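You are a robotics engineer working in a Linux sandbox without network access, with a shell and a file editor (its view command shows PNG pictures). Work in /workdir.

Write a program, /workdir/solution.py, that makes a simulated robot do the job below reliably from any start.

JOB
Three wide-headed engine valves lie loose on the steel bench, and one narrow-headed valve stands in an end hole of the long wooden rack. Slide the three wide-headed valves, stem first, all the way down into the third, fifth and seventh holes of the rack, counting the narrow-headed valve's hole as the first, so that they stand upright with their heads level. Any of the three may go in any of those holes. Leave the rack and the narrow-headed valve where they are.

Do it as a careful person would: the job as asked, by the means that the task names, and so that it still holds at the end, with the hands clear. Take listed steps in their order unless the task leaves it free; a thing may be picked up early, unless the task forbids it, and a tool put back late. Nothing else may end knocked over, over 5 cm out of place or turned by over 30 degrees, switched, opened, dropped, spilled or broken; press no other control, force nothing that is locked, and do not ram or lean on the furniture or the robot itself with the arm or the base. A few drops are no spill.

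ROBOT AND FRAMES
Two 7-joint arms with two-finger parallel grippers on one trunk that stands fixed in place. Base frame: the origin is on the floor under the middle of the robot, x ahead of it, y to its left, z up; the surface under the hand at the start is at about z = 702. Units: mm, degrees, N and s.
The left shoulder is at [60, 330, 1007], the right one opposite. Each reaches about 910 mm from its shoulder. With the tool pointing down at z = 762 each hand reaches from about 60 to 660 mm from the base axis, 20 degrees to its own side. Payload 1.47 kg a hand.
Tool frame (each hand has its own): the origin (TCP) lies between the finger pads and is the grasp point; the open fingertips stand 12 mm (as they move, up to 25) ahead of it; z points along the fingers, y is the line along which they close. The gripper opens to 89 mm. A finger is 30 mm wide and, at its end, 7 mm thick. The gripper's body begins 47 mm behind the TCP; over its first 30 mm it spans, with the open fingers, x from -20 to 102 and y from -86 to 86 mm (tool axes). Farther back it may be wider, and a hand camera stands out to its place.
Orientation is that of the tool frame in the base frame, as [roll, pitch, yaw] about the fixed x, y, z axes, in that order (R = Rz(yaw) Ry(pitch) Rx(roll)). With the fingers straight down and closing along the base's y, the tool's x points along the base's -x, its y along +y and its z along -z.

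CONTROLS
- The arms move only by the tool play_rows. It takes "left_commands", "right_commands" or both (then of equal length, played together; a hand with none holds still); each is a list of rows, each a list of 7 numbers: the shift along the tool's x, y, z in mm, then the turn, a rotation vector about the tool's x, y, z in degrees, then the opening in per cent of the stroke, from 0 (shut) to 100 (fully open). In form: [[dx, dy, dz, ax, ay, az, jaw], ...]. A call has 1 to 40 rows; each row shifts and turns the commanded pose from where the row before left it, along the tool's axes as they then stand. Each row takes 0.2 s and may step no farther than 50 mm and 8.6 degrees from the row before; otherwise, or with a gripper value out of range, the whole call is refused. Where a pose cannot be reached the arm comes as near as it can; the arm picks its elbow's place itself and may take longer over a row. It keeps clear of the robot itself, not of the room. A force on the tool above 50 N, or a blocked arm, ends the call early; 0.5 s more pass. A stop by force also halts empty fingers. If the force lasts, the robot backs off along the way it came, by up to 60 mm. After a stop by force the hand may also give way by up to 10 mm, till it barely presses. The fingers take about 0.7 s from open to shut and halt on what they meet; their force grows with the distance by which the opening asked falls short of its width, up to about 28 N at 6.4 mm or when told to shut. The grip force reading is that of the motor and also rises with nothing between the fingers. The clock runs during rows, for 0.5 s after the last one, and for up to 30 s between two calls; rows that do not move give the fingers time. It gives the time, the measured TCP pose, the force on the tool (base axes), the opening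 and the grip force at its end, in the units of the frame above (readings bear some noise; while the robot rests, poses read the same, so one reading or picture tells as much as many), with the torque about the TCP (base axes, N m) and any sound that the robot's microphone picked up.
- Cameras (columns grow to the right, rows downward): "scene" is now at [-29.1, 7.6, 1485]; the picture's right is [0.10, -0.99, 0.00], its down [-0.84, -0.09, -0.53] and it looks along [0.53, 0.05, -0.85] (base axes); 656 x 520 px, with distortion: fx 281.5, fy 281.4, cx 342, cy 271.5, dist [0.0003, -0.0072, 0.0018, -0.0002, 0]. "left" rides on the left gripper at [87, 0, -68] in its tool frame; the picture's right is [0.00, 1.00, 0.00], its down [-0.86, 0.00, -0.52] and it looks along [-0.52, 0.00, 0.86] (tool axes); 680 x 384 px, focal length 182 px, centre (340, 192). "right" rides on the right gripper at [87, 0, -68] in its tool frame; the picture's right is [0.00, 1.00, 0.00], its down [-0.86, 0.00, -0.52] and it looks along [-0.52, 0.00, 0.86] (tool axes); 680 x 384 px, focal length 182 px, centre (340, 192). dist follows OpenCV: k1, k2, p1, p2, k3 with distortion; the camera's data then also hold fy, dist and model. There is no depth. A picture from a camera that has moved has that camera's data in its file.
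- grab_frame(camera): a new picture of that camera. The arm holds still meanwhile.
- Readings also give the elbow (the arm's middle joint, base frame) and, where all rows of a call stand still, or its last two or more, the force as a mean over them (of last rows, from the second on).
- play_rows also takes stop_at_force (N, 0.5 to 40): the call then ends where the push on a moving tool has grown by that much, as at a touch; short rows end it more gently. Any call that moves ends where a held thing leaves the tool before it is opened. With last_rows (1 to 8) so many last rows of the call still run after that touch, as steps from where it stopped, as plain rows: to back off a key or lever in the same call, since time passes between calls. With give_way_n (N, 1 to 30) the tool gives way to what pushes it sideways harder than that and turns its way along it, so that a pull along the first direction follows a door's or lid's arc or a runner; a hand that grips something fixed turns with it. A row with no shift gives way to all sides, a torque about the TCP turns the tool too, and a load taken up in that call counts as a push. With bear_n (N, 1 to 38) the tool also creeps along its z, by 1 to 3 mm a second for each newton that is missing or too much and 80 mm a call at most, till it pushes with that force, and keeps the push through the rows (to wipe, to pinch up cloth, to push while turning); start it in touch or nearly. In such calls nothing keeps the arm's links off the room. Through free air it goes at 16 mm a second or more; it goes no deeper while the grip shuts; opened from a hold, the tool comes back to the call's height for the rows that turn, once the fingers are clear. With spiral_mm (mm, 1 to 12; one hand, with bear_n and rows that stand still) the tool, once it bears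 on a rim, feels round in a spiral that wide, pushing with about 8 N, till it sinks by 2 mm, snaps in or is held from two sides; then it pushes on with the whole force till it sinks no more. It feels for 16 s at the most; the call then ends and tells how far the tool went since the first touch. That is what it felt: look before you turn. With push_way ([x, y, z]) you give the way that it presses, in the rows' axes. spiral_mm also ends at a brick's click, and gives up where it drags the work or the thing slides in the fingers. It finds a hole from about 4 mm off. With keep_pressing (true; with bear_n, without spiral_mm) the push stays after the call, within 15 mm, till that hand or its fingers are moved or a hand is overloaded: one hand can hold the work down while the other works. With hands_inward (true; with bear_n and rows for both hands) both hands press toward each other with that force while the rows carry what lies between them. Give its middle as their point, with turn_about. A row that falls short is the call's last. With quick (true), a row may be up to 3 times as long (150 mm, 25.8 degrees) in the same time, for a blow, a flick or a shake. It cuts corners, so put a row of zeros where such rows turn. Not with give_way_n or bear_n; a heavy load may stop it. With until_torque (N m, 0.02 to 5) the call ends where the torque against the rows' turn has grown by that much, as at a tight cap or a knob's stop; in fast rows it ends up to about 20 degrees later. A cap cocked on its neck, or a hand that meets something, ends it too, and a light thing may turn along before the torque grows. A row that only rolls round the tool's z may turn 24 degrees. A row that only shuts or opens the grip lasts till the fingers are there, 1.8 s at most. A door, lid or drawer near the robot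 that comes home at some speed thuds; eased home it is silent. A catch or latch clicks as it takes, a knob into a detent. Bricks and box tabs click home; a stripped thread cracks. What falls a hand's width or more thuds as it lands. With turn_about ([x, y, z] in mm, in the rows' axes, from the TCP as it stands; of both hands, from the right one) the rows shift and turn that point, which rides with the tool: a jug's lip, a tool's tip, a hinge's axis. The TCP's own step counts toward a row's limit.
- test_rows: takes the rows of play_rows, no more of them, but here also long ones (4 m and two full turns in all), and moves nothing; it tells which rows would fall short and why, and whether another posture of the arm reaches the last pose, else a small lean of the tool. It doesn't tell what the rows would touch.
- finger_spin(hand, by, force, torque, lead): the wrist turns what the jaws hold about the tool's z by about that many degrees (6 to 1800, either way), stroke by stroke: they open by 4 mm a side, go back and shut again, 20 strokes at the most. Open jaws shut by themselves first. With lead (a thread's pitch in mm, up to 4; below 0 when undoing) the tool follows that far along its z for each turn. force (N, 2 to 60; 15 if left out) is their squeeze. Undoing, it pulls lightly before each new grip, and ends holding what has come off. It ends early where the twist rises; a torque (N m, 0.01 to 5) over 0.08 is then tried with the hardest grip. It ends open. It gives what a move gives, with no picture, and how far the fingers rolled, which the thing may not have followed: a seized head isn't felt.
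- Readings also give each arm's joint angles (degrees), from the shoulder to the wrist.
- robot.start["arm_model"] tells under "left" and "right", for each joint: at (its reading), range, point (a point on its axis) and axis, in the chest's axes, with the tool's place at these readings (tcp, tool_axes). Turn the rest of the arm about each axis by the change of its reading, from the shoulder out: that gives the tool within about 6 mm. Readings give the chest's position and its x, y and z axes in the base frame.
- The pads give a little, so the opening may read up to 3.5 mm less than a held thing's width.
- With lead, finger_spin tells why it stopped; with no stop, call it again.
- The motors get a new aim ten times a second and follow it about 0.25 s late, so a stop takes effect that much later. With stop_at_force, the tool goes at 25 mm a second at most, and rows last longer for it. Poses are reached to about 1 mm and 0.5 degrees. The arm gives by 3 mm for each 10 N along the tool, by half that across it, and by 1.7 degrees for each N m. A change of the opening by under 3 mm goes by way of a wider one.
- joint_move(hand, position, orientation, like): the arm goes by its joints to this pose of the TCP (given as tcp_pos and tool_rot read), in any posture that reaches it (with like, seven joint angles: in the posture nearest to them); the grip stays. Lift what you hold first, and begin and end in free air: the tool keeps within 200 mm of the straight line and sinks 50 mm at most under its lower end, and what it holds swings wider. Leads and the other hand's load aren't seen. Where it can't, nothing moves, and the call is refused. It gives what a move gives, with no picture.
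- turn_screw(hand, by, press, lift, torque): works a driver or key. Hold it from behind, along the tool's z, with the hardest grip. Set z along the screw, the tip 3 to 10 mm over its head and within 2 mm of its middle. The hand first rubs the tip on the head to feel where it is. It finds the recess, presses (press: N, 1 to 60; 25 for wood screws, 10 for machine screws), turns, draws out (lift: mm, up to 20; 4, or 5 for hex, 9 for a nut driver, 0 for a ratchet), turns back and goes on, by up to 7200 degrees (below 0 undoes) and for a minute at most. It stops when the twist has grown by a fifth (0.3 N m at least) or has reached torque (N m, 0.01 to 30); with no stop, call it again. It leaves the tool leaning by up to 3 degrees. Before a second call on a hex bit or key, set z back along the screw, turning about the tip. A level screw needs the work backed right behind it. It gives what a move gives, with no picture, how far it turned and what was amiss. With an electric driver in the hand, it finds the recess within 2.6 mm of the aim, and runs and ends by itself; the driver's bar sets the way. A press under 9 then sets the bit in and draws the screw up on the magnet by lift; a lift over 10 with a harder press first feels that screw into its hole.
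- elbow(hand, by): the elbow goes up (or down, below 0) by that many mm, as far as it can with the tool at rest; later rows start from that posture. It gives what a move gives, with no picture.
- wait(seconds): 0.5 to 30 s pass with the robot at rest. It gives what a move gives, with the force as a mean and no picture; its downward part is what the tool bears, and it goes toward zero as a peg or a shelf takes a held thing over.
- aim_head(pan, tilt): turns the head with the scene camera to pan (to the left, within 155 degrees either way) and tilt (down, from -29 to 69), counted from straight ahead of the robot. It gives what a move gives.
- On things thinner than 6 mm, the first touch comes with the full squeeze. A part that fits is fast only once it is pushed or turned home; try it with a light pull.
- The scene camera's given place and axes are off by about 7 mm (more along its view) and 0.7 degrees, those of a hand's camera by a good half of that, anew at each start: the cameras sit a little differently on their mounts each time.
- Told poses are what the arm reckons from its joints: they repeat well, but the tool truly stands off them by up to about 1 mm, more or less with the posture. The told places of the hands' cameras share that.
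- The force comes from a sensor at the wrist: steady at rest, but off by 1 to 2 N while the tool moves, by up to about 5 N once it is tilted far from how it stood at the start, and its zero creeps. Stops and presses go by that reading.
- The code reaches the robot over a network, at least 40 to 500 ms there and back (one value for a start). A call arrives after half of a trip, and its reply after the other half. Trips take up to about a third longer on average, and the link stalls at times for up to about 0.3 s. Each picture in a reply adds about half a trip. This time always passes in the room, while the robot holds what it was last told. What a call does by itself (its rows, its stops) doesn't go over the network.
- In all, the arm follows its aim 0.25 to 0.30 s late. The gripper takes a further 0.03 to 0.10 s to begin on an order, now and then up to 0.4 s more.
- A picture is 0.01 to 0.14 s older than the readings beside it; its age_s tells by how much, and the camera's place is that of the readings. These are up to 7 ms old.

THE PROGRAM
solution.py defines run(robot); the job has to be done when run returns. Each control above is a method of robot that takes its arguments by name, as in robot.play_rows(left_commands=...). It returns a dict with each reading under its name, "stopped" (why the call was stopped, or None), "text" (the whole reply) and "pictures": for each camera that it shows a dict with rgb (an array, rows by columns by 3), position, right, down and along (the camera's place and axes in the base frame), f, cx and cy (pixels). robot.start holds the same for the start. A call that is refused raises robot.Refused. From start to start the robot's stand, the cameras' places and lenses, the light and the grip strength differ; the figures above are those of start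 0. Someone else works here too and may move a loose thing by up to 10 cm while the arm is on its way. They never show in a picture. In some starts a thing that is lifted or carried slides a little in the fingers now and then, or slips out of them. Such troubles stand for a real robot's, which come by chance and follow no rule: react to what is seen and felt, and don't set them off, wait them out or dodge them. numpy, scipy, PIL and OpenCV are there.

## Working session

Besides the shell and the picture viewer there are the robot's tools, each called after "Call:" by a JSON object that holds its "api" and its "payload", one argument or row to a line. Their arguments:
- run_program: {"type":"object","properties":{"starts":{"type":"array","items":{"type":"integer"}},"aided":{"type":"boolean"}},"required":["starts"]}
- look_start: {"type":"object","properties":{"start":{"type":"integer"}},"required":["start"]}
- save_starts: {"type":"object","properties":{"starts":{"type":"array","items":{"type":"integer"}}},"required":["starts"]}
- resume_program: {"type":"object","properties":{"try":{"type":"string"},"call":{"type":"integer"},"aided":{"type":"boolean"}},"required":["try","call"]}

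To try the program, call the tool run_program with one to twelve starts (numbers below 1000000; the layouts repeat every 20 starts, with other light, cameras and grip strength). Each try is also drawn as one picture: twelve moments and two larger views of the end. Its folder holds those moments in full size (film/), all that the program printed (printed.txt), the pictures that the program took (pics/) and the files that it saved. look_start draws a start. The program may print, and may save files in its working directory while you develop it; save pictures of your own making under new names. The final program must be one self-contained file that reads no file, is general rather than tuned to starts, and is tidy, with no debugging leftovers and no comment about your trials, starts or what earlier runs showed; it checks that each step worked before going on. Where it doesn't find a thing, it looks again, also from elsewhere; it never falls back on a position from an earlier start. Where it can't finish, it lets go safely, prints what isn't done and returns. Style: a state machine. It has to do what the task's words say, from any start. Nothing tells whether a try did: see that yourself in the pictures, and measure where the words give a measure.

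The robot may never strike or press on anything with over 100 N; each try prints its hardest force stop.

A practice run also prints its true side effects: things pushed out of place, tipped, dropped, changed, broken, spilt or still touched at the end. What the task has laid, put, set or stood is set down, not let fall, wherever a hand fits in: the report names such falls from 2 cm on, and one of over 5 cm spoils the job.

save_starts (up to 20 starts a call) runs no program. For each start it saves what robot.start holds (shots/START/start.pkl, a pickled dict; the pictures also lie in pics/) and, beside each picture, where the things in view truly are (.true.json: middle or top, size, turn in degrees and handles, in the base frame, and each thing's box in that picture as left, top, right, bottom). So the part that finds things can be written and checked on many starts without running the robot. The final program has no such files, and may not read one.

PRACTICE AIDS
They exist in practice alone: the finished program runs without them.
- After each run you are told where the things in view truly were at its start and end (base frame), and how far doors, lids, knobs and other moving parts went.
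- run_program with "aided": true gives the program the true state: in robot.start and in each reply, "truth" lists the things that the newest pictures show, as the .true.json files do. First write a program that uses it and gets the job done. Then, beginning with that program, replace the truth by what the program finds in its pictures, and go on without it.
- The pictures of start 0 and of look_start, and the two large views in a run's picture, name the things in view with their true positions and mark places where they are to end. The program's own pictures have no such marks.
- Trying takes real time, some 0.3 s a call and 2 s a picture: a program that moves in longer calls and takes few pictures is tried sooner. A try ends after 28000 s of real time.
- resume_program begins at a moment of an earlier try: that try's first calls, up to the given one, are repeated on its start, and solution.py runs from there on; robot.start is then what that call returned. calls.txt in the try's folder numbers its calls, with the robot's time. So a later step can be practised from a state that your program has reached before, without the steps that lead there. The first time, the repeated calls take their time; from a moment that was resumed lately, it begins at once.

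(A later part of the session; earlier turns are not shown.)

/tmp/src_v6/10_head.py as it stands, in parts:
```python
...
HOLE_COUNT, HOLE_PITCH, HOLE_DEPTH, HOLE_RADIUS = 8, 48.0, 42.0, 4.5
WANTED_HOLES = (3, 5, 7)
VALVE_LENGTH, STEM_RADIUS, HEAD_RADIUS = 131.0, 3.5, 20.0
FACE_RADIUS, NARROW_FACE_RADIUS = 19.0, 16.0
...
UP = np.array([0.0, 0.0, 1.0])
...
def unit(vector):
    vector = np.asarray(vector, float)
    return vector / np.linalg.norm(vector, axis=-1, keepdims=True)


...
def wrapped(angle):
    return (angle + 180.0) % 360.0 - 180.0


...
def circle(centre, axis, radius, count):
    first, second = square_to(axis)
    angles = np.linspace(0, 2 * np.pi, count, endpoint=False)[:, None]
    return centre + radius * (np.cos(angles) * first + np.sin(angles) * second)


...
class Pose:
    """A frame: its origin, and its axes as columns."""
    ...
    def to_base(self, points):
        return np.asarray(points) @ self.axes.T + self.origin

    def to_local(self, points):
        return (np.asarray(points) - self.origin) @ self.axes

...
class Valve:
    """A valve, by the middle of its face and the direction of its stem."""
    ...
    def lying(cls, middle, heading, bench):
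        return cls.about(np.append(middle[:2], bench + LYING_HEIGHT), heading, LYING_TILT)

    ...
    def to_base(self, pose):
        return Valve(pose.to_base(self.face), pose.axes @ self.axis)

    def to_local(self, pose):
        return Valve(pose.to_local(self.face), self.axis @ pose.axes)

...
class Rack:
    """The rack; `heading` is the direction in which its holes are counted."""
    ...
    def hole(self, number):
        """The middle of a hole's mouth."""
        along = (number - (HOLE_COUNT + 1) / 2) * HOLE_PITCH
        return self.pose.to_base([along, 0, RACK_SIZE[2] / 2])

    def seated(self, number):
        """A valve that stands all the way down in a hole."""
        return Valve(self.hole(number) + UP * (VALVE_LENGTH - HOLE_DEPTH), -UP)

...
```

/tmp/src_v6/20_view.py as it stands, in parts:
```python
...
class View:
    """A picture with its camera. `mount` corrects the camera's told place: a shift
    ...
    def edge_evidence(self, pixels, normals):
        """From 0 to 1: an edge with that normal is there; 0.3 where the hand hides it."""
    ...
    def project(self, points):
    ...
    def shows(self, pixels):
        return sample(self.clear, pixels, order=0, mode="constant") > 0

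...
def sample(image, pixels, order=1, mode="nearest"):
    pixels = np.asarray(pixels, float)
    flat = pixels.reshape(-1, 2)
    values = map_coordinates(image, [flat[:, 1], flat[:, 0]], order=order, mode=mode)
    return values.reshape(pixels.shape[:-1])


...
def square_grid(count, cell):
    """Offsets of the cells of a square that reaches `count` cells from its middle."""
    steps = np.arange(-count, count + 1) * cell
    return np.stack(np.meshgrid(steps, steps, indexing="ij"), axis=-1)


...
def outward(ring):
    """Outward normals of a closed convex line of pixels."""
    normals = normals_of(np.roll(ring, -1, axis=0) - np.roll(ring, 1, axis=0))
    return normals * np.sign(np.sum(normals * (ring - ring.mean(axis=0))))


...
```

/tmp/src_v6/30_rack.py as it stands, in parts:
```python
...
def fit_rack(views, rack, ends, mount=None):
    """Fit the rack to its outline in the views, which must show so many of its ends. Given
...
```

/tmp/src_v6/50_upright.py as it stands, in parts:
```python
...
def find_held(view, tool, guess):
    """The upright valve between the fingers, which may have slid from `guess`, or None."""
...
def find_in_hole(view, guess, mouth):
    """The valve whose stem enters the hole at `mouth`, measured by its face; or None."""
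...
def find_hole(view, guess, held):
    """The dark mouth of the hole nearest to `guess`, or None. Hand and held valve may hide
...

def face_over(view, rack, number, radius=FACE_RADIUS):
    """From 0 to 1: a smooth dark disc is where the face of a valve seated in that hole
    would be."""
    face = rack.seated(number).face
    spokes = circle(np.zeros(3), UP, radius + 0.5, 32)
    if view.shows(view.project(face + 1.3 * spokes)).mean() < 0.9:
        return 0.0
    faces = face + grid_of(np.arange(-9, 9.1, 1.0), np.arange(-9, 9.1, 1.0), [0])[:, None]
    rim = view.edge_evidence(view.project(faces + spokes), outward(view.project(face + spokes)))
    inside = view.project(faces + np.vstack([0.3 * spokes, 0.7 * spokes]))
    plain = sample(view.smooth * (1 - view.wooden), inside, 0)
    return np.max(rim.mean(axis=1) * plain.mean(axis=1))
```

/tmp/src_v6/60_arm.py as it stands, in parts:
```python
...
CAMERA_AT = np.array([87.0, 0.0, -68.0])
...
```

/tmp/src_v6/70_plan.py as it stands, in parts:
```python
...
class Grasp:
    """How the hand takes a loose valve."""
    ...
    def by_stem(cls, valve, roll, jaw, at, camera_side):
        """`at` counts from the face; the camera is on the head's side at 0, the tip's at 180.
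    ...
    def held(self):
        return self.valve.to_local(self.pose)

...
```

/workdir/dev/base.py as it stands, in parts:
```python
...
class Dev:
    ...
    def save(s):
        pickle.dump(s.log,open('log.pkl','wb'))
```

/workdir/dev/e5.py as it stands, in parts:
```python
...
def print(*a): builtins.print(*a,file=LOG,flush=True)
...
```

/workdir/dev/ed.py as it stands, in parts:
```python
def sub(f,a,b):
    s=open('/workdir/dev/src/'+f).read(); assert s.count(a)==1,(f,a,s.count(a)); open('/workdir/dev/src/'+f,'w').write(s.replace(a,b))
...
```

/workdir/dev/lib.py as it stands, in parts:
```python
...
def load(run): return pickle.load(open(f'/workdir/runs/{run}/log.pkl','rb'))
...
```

View /workdir/runs/038_start129/film.png

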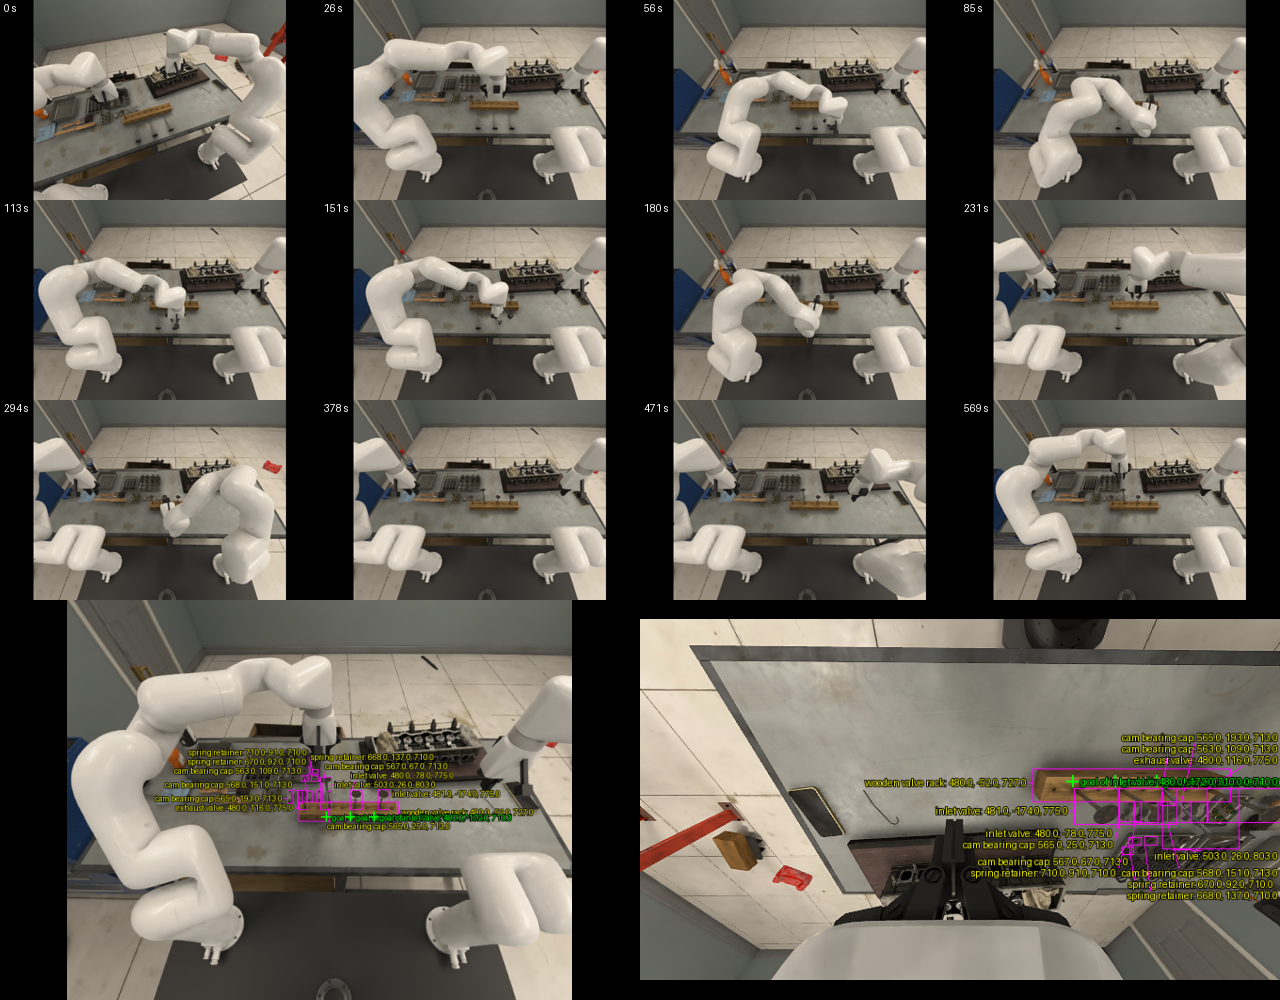

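```bash
cd /workdir; python3 - <<'E'
from PIL import Image, ImageDraw
fs=[f'runs/038_start129/pics/{n}_right.png' for n in (151,154,156,160,162,164,167,171,174,177)]+[f'runs/038_start125/pics/{n}_left.png' for n in ('097','099')]
o=Image.new('RGB',(4*390,3*430))
for k,f in enumerate(fs):
    i=Image.open(f).convert('RGB').crop((210,70,470,357)).resize((390,430),Image.LANCZOS); ImageDraw.Draw(i).text((4,4),f[14:17]+' '+f[23:26],fill='yellow'); o.paste(i,(390*(k%4),430*(k//4)))
o.save('/tmp/o.png')
E
```

```text
(no output)
```

View /tmp/o.png

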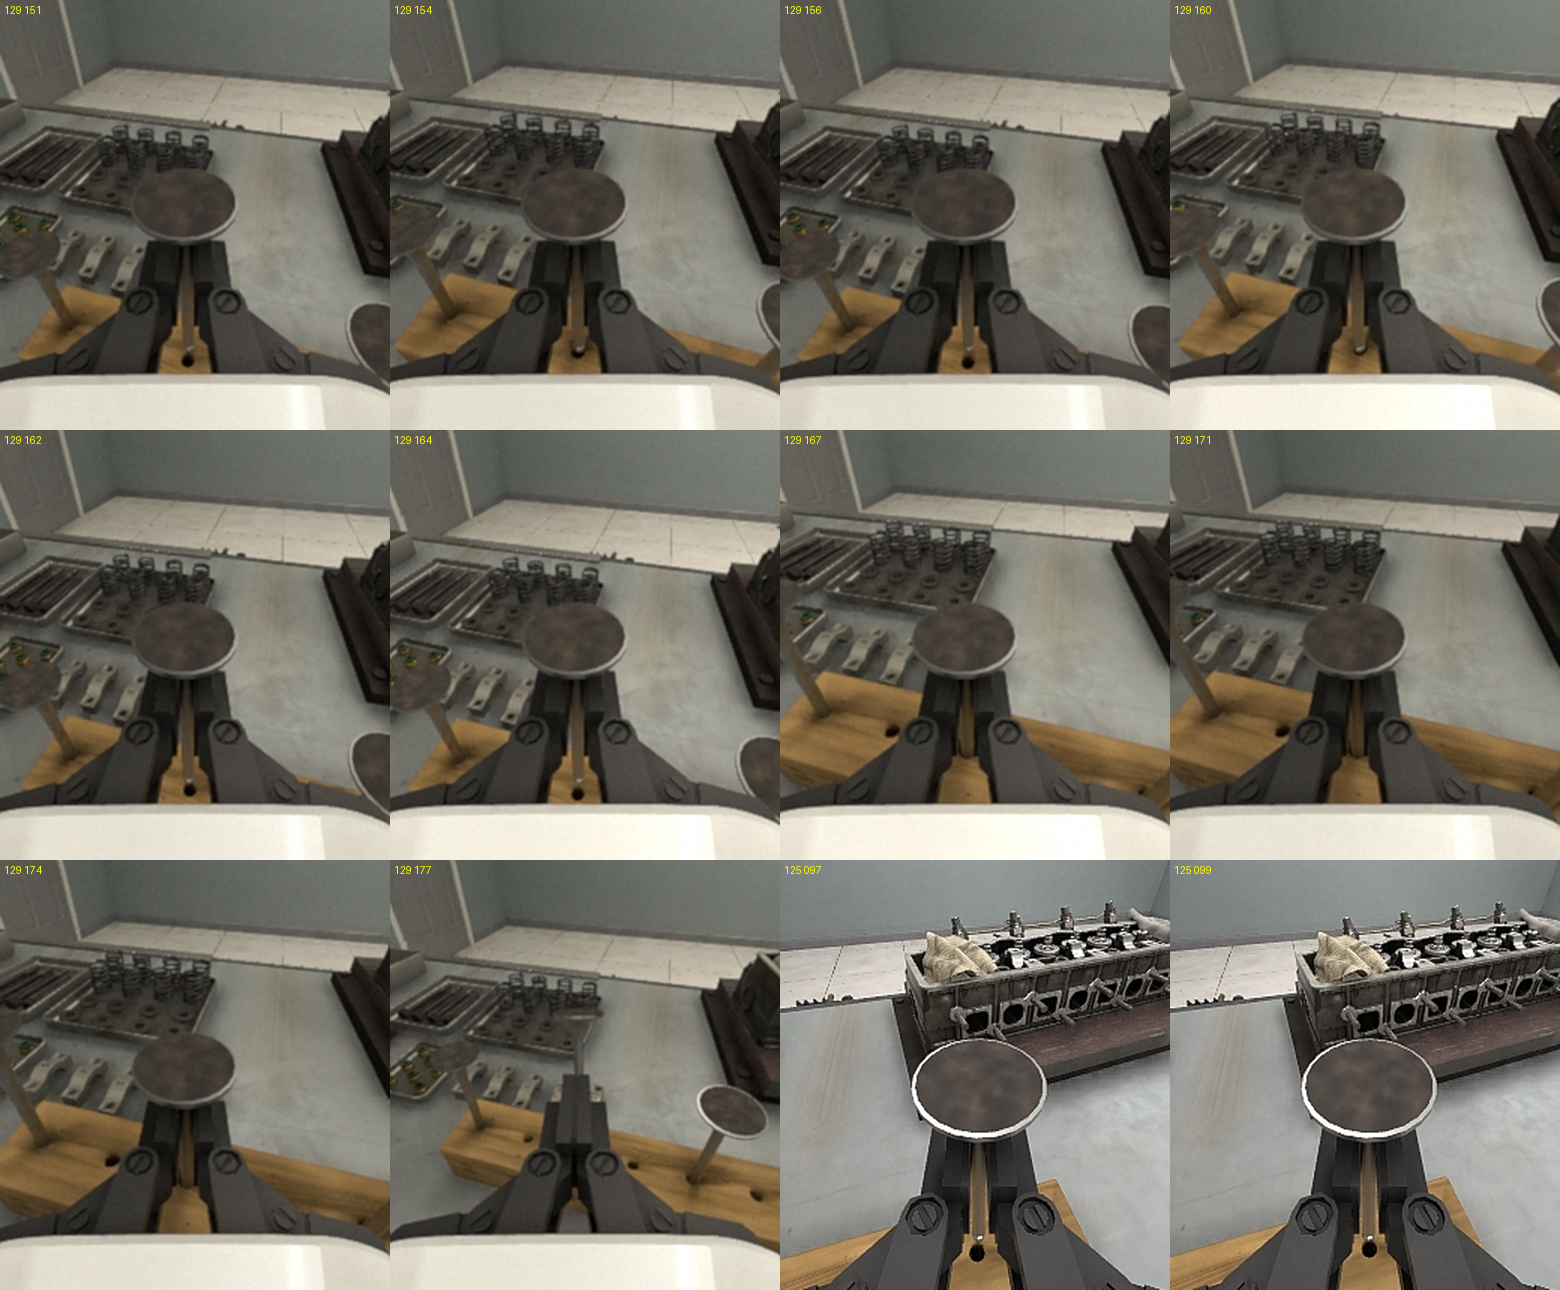

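```bash
cd /workdir/dev; cat > fin.py <<'E'
import json,glob,sys,os
from PIL import Image
exec(''.join(open(f).read() for f in sorted(glob.glob(os.environ.get('SRC','/workdir/dev/src')+'/*.py'))))
np.set_printoptions(precision=1,suppress=True,linewidth=200)
def pic(run,n):
    f=glob.glob(f'/workdir/runs/{run}/pics/{n:03d}_*.png')[0]
    j=json.load(open(f[:-3]+'json')); j['rgb']=np.array(Image.open(f).convert('RGB')); return j
C=np.array([[0,1,0],[-0.857,0,-0.515],[-0.515,0,0.857]]).T
def tool_of(v):
    axes=Rotation.from_matrix(v.told.axes@C.T).as_matrix(); return Pose(v.told.origin-axes@CAMERA_AT,axes)
def calib(run,ns,rack): return fit_rack([View(pic(run,n),opening=88.8) for n in ns],rack,2,np.zeros(6))
G=Grasp.by_stem(Valve.lying((0,0),0,702),0,36,36,0)
E
cat > /tmp/a.py <<'E'
exec(open('/workdir/dev/fin.py').read())
R='038_start129'
rack,mount=calib(R,(120,124,127),Rack(480,-52,270)); print(rack,mount, 'nominal',G.held.face,G.held.tip)
h=G.held; ims=[]
for n in (147,149,151,154,156,160,162,164,167,171,174):
    v=View(pic(R,n),mount,7.3); t=tool_of(v)
    if n in(154,160,167,171,174): r=find_in_hole(v,h.to_base(t),m)
    else:
        r=find_held(v,t,h.to_base(t)); mm=find_hole(v,rack.hole(3),r or h.to_base(t)); m=mm if mm is not None else rack.hole(3)
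    if r is None: print(n,None); continue
    if n not in(154,160): h=r.to_local(t)
    l=r.to_local(t)
    print(n,'tcp',t.origin,'face',l.face,'tip',l.tip,'tipbase',r.tip,'mouth',m,'tilt',round(r.tilt,1))
    if n in (151,164,167,174):
        S=7; x0,y0=295,170; im=cv2.resize(np.clip(v.rgb[y0:y0+75,x0:x0+85]*1.7,0,255).astype(np.uint8),None,fx=S,fy=S,interpolation=cv2.INTER_CUBIC)
        for p in v.project(circle(r.face,r.axis,19,48)): cv2.circle(im,tuple(((p-(x0,y0)+.5)*S).astype(int)),2,(0,255,0),-1)
        ims.append(im)
Image.fromarray(np.vstack([np.hstack(ims[:2]),np.hstack(ims[2:])])).save('/tmp/o.png')
E
python3 /tmp/a.py
```

```text
Rack(x=np.float64(480.40378312571863), y=np.float64(-51.96490151776136), heading=np.float64(269.976041867345), bench=np.float64(700.1160624564695)) [  4.6  -0.4 -10.9   0.    0.2   0.1] nominal [35.7  0.   6.4] [-94.2  -0.   23. ]
147 tcp [345.6  63.5 812.2] face [36.   0.5  7.1] tip [-94.1   0.4  22.5] tipbase [355.6  65.5 716. ] mouth [480.4  20.  750.1] tilt 0.7
149 tcp [469.4  17.7 871.1] face [35.4  0.7  7.9] tip [-94.8  -0.   22.8] tipbase [480.4  20.9 774.3] mouth [481.7  20.5 750.1] tilt 0.5
151 tcp [469.4  17.6 871.8] face [35.4  0.7  7.8] tip [-94.7   0.1  23. ] tipbase [481.4  19.9 775.1] mouth [481.7  20.4 750.1] tilt 0.3
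154 tcp [471.3  18.4 850.5] face [35.9  0.7  7.3] tip [-94.3  -0.   21.4] tipbase [481.9  20.5 754.3] mouth [481.7  20.4 750.1] tilt 0.2
156 tcp [470.6  18.1 871.5] face [35.5  0.7  7.8] tip [-94.6  -0.   22.7] tipbase [482.3  20.5 774.9] mouth [481.6  20.6 750.1] tilt 0.2
160 tcp [470.3  18.3 850.5] face [35.4  0.7  8. ] tip [-94.8   0.9  23.1] tipbase [481.7  20.6 753.7] mouth [481.6  20.6 750.1] tilt 0.3
162 tcp [469.8  17.9 872. ] face [32.9  0.8  8.5] tip [-97.3  -0.1  23. ] tipbase [480.5  21.  772.6] mouth [481.7  20.5 750.1] tilt 0.7
164 tcp [470.1  17.8 874. ] face [33.1  0.7  8.3] tip [-97.1   0.1  22.8] tipbase [482.4  19.9 775. ] mouth [481.7  20.3 750.1] tilt 0.4
167 tcp [470.7  17.8 810.8] face [33.8  0.6  7.5] tip [-96.4   0.1  22.3] tipbase [481.6  20.6 712.5] mouth [481.7  20.3 750.1] tilt 0.2
171 tcp [470.6  17.9 810.7] face [33.8  0.6  7.6] tip [-96.4   0.2  22.4] tipbase [481.7  20.6 712.4] mouth [481.7  20.3 750.1] tilt 0.1
174 tcp [470.4  18.1 810.7] face [33.7  0.6  7.8] tip [-96.5   0.1  22.6] tipbase [481.7  20.2 712.3] mouth [481.7  20.3 750.1] tilt 0.2
```

View /tmp/o.png

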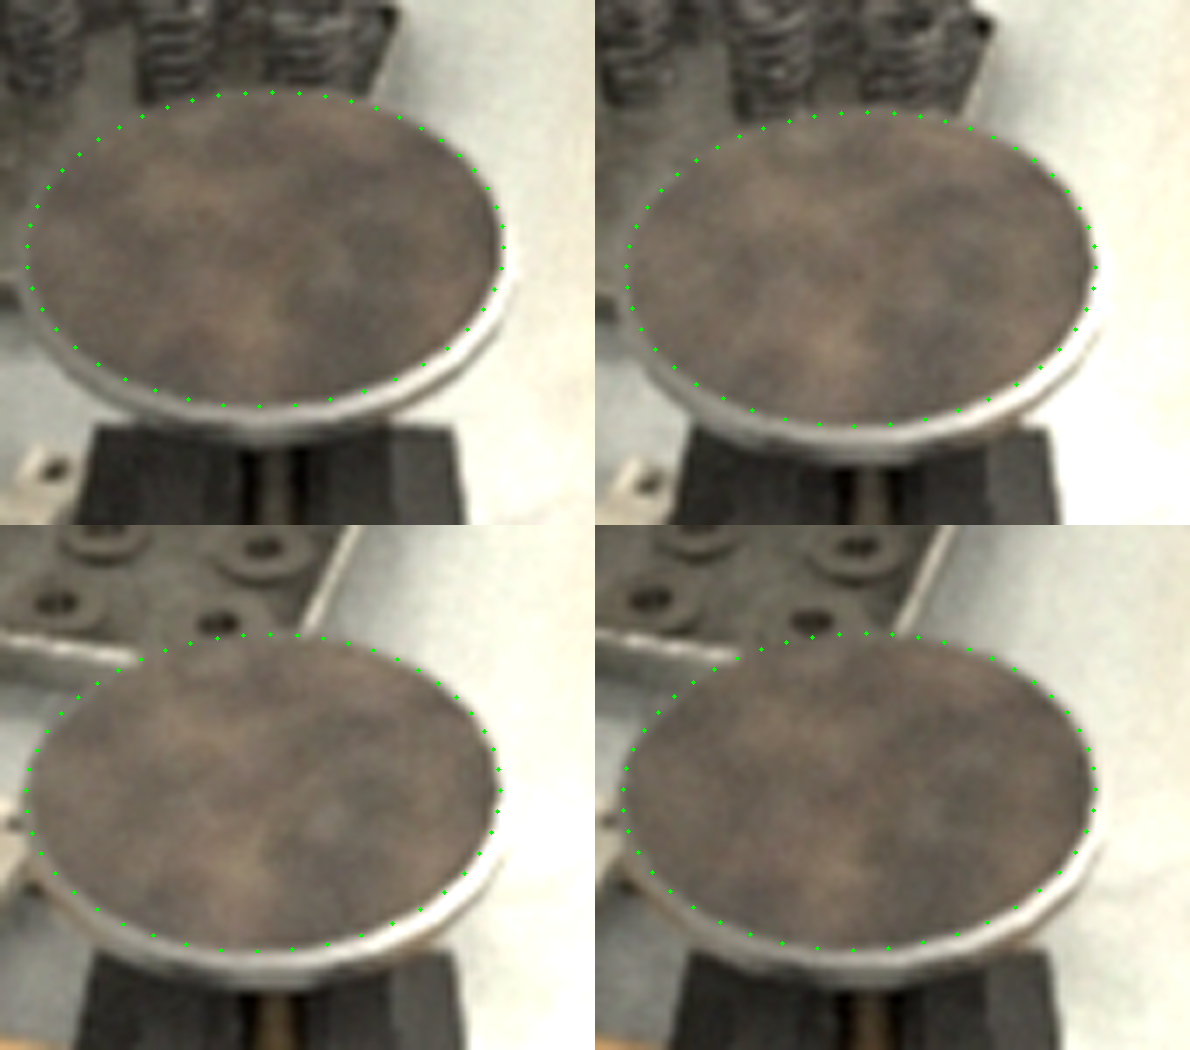

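```bash
cd /workdir/dev
cat > /tmp/e.py <<'E'
exec(open('/workdir/dev/ed.py').read())
s=open('/workdir/dev/src/50_upright.py').read()
s=s[:s.index('def face_over(')]+'''def leaning_in(rack, number, leans):
    """Faces and axes of valves that lean in a hole, each as deep as its slant lets it go.
    A lean is the level part of the unit vector from the tip to the face."""
    sine = np.linalg.norm(leans, axis=1, keepdims=True) + 1e-9
    cosine = np.sqrt(1 - sine ** 2)
    axes = -np.hstack([leans, cosine])
    depths = np.minimum(STEM_PLAY * cosine / sine, HOLE_DEPTH)
    return rack.hole(number) - axes * (VALVE_LENGTH - depths), axes


def match_over_hole(view, rack, number, most_tilt, radius=FACE_RADIUS):
    """Of the valves that may stand or lean in a hole, the one whose face shows best as a
    smooth dark disc, with its score from 0 to 1."""
    count = int(most_tilt / 0.7)
    leans = square_grid(count, np.sin(np.radians(most_tilt)) / count).reshape(-1, 2)
    leans = leans[np.linalg.norm(leans, axis=1) <= leans.max()]
    faces, axes = leaning_in(rack, number, leans)
    flat = circle(np.zeros(3), UP, radius + 0.5, 32)
    spokes = unit(flat - (axes @ flat.T)[..., None] * axes[:, None]) * (radius + 0.5)
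    faces = faces[:, None]
    normals = outward(view.project(rack.seated(number).face + flat))
    rim = view.edge_evidence(view.project(faces + spokes), normals).mean(axis=1)
    inside = view.project(faces + np.hstack([0.3 * spokes, 0.7 * spokes]))
    plain = sample(view.smooth * (1 - view.wooden), inside, 0).mean(axis=1)
    scores = rim * plain * (view.shows(view.project(faces + 1.3 * spokes)).mean(axis=1) > 0.9)
    near_best = np.linalg.norm(faces[:, 0] - faces[scores.argmax()], axis=1) < 6
    best = near_best & (scores > scores.max() - 0.04)
    return scores.max(), Valve(faces[best, 0].mean(axis=0), unit(axes[best].mean(axis=0)))


'''+s[s.index('def face_over('):]
open('/workdir/dev/src/50_upright.py','w').write(s)
sub('10_head.py','WANTED_HOLES =','STEM_PLAY = 4.0  # By how much a hole is wider than a stem.\nWANTED_HOLES =')
E
python3 /tmp/e.py; cat > /tmp/a.py <<'E'
exec(open('/workdir/dev/fin.py').read())
import time
def show(R,cal,ns,rk):
    rack,mount=calib(R,cal,rk); rack=replace(rack,heading=270+wrapped(2*(rack.heading-270))/2)
    for n in ns:
        v=View(pic(R,n),mount,30); t=time.time(); o=''
        for k in (3,5,7):
            s,x=match_over_hole(v,rack,k,36); o+=f' | {k}: {s:.2f} ({face_over(v,rack,k):.2f}) off {(x.face-rack.seated(k).face)} t{x.tilt:.0f}'
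        print(R[9:],n,o,round(time.time()-t,1))
show('038_start129',(120,124,127),(182,185,189,192,196,199),Rack(480,-52,270))
show('038_start129',(12,15,19),(205,209,212,216,219),Rack(480,-52,270))
show('038_start125',(69,72,76),(79,108,126,157),Rack(480,-2,270))
E
python3 /tmp/a.py
```

```text
129 182  | 3: 0.32 (0.03) off [22.8 55.6 19.2] t29 | 5: 1.00 (1.00) off [-1.  -2.1 -0. ] t1 | 7: 0.97 (0.97) off [ 0.2 -3.9 -0.1] t3 0.5
129 185  | 3: 0.35 (0.00) off [ 3.2 55.3 20.9] t27 | 5: 0.50 (0.00) off [-15.7 -59.2  18.8] t30 | 7: 0.83 (0.83) off [ 0.5 -2.1 -0. ] t1 0.4
129 189  | 3: 0.12 (0.00) off [-34.5 -57.5  16.2] t33 | 5: 1.00 (1.00) off [-0.5 -0.5 -0. ] t0 | 7: 0.97 (0.97) off [ 0.4 -1.2 -0. ] t1 0.4
129 192  | 3: 0.22 (0.03) off [  0. -73.  13.] t36 | 5: 1.00 (0.98) off [-1.  -5.1 -0.2] t3 | 7: 0.22 (0.00) off [-21.6  67.4  14.2] t34 0.4
129 196  | 3: 0.67 (0.03) off [47.1 15.5 22.5] t24 | 5: 1.00 (1.00) off [-0.9 -0.1 -0. ] t1 | 7: 1.00 (1.00) off [-0.2 -0.9 -0. ] t1 0.4
129 199  | 3: 0.98 (0.03) off [47.1 14.1 22.6] t24 | 5: 1.00 (1.00) off [-1.9 -2.9 -0.1] t2 | 7: 1.00 (0.98) off [-0.1 -3.3 -0.1] t2 0.4
129 205  | 3: 0.34 (0.03) off [-17.4  57.   19.4] t29 | 5: 0.94 (0.94) off [-0.4 -1.2 -0. ] t1 | 7: 0.90 (0.91) off [ 1.7 -4.1 -0.1] t3 0.4
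129 209  | 3: 0.36 (0.00) off [43.1 42.8 18.9] t29 | 5: 0.50 (0.00) off [-19.1 -58.9  18.5] t30 | 7: 0.77 (0.72) off [ 3.1 -4.1 -0.2] t3 0.4
129 212  | 3: 0.42 (0.05) off [ -5.8 -71.5  13.7] t35 | 5: 0.95 (0.94) off [-3.2 -3.2 -0.1] t3 | 7: 0.00 (0.00) off [-71.2   0.   14. ] t35 0.4
129 216  | 3: 0.17 (0.00) off [-23.2 -40.9  23. ] t23 | 5: 0.91 (0.92) off [ 0.1  0.1 -0. ] t0 | 7: 0.93 (0.92) off [ 2.4  0.7 -0. ] t2 0.5
129 219  | 3: 0.97 (0.05) off [47.3 13.6 22.6] t24 | 5: 0.92 (0.94) off [-2.1 -1.8 -0.1] t2 | 7: 0.94 (0.94) off [-0.5 -2.3 -0. ] t2 0.4
125 79  | 3: 0.98 (0.98) off [-0.5  1.  -0. ] t1 | 5: 0.32 (0.02) off [-34.4 -53.7  17.7] t31 | 7: 0.31 (0.07) off [-33.7  40.3  21.7] t25 0.4
125 108  | 3: 0.98 (0.98) off [-0.3  0.7 -0. ] t0 | 5: 0.29 (0.03) off [-35.6  62.1  13.8] t35 | 7: 0.95 (0.73) off [11.3 -3.4  8.3] t7 0.3
125 126  | 3: 0.98 (0.98) off [ 0.   0.5 -0. ] t0 | 5: 0.34 (0.03) off [-32.4  -2.3  23.5] t16 | 7: 0.93 (0.77) off [11.3 -3.4  8.3] t7 0.3
125 157  | 3: 0.97 (0.97) off [ 0.2  0.6 -0. ] t0 | 5: 0.98 (0.98) off [ 0.8  1.4 -0. ] t1 | 7: 0.98 (0.73) off [11.3 -3.4  8.3] t7 0.3
```

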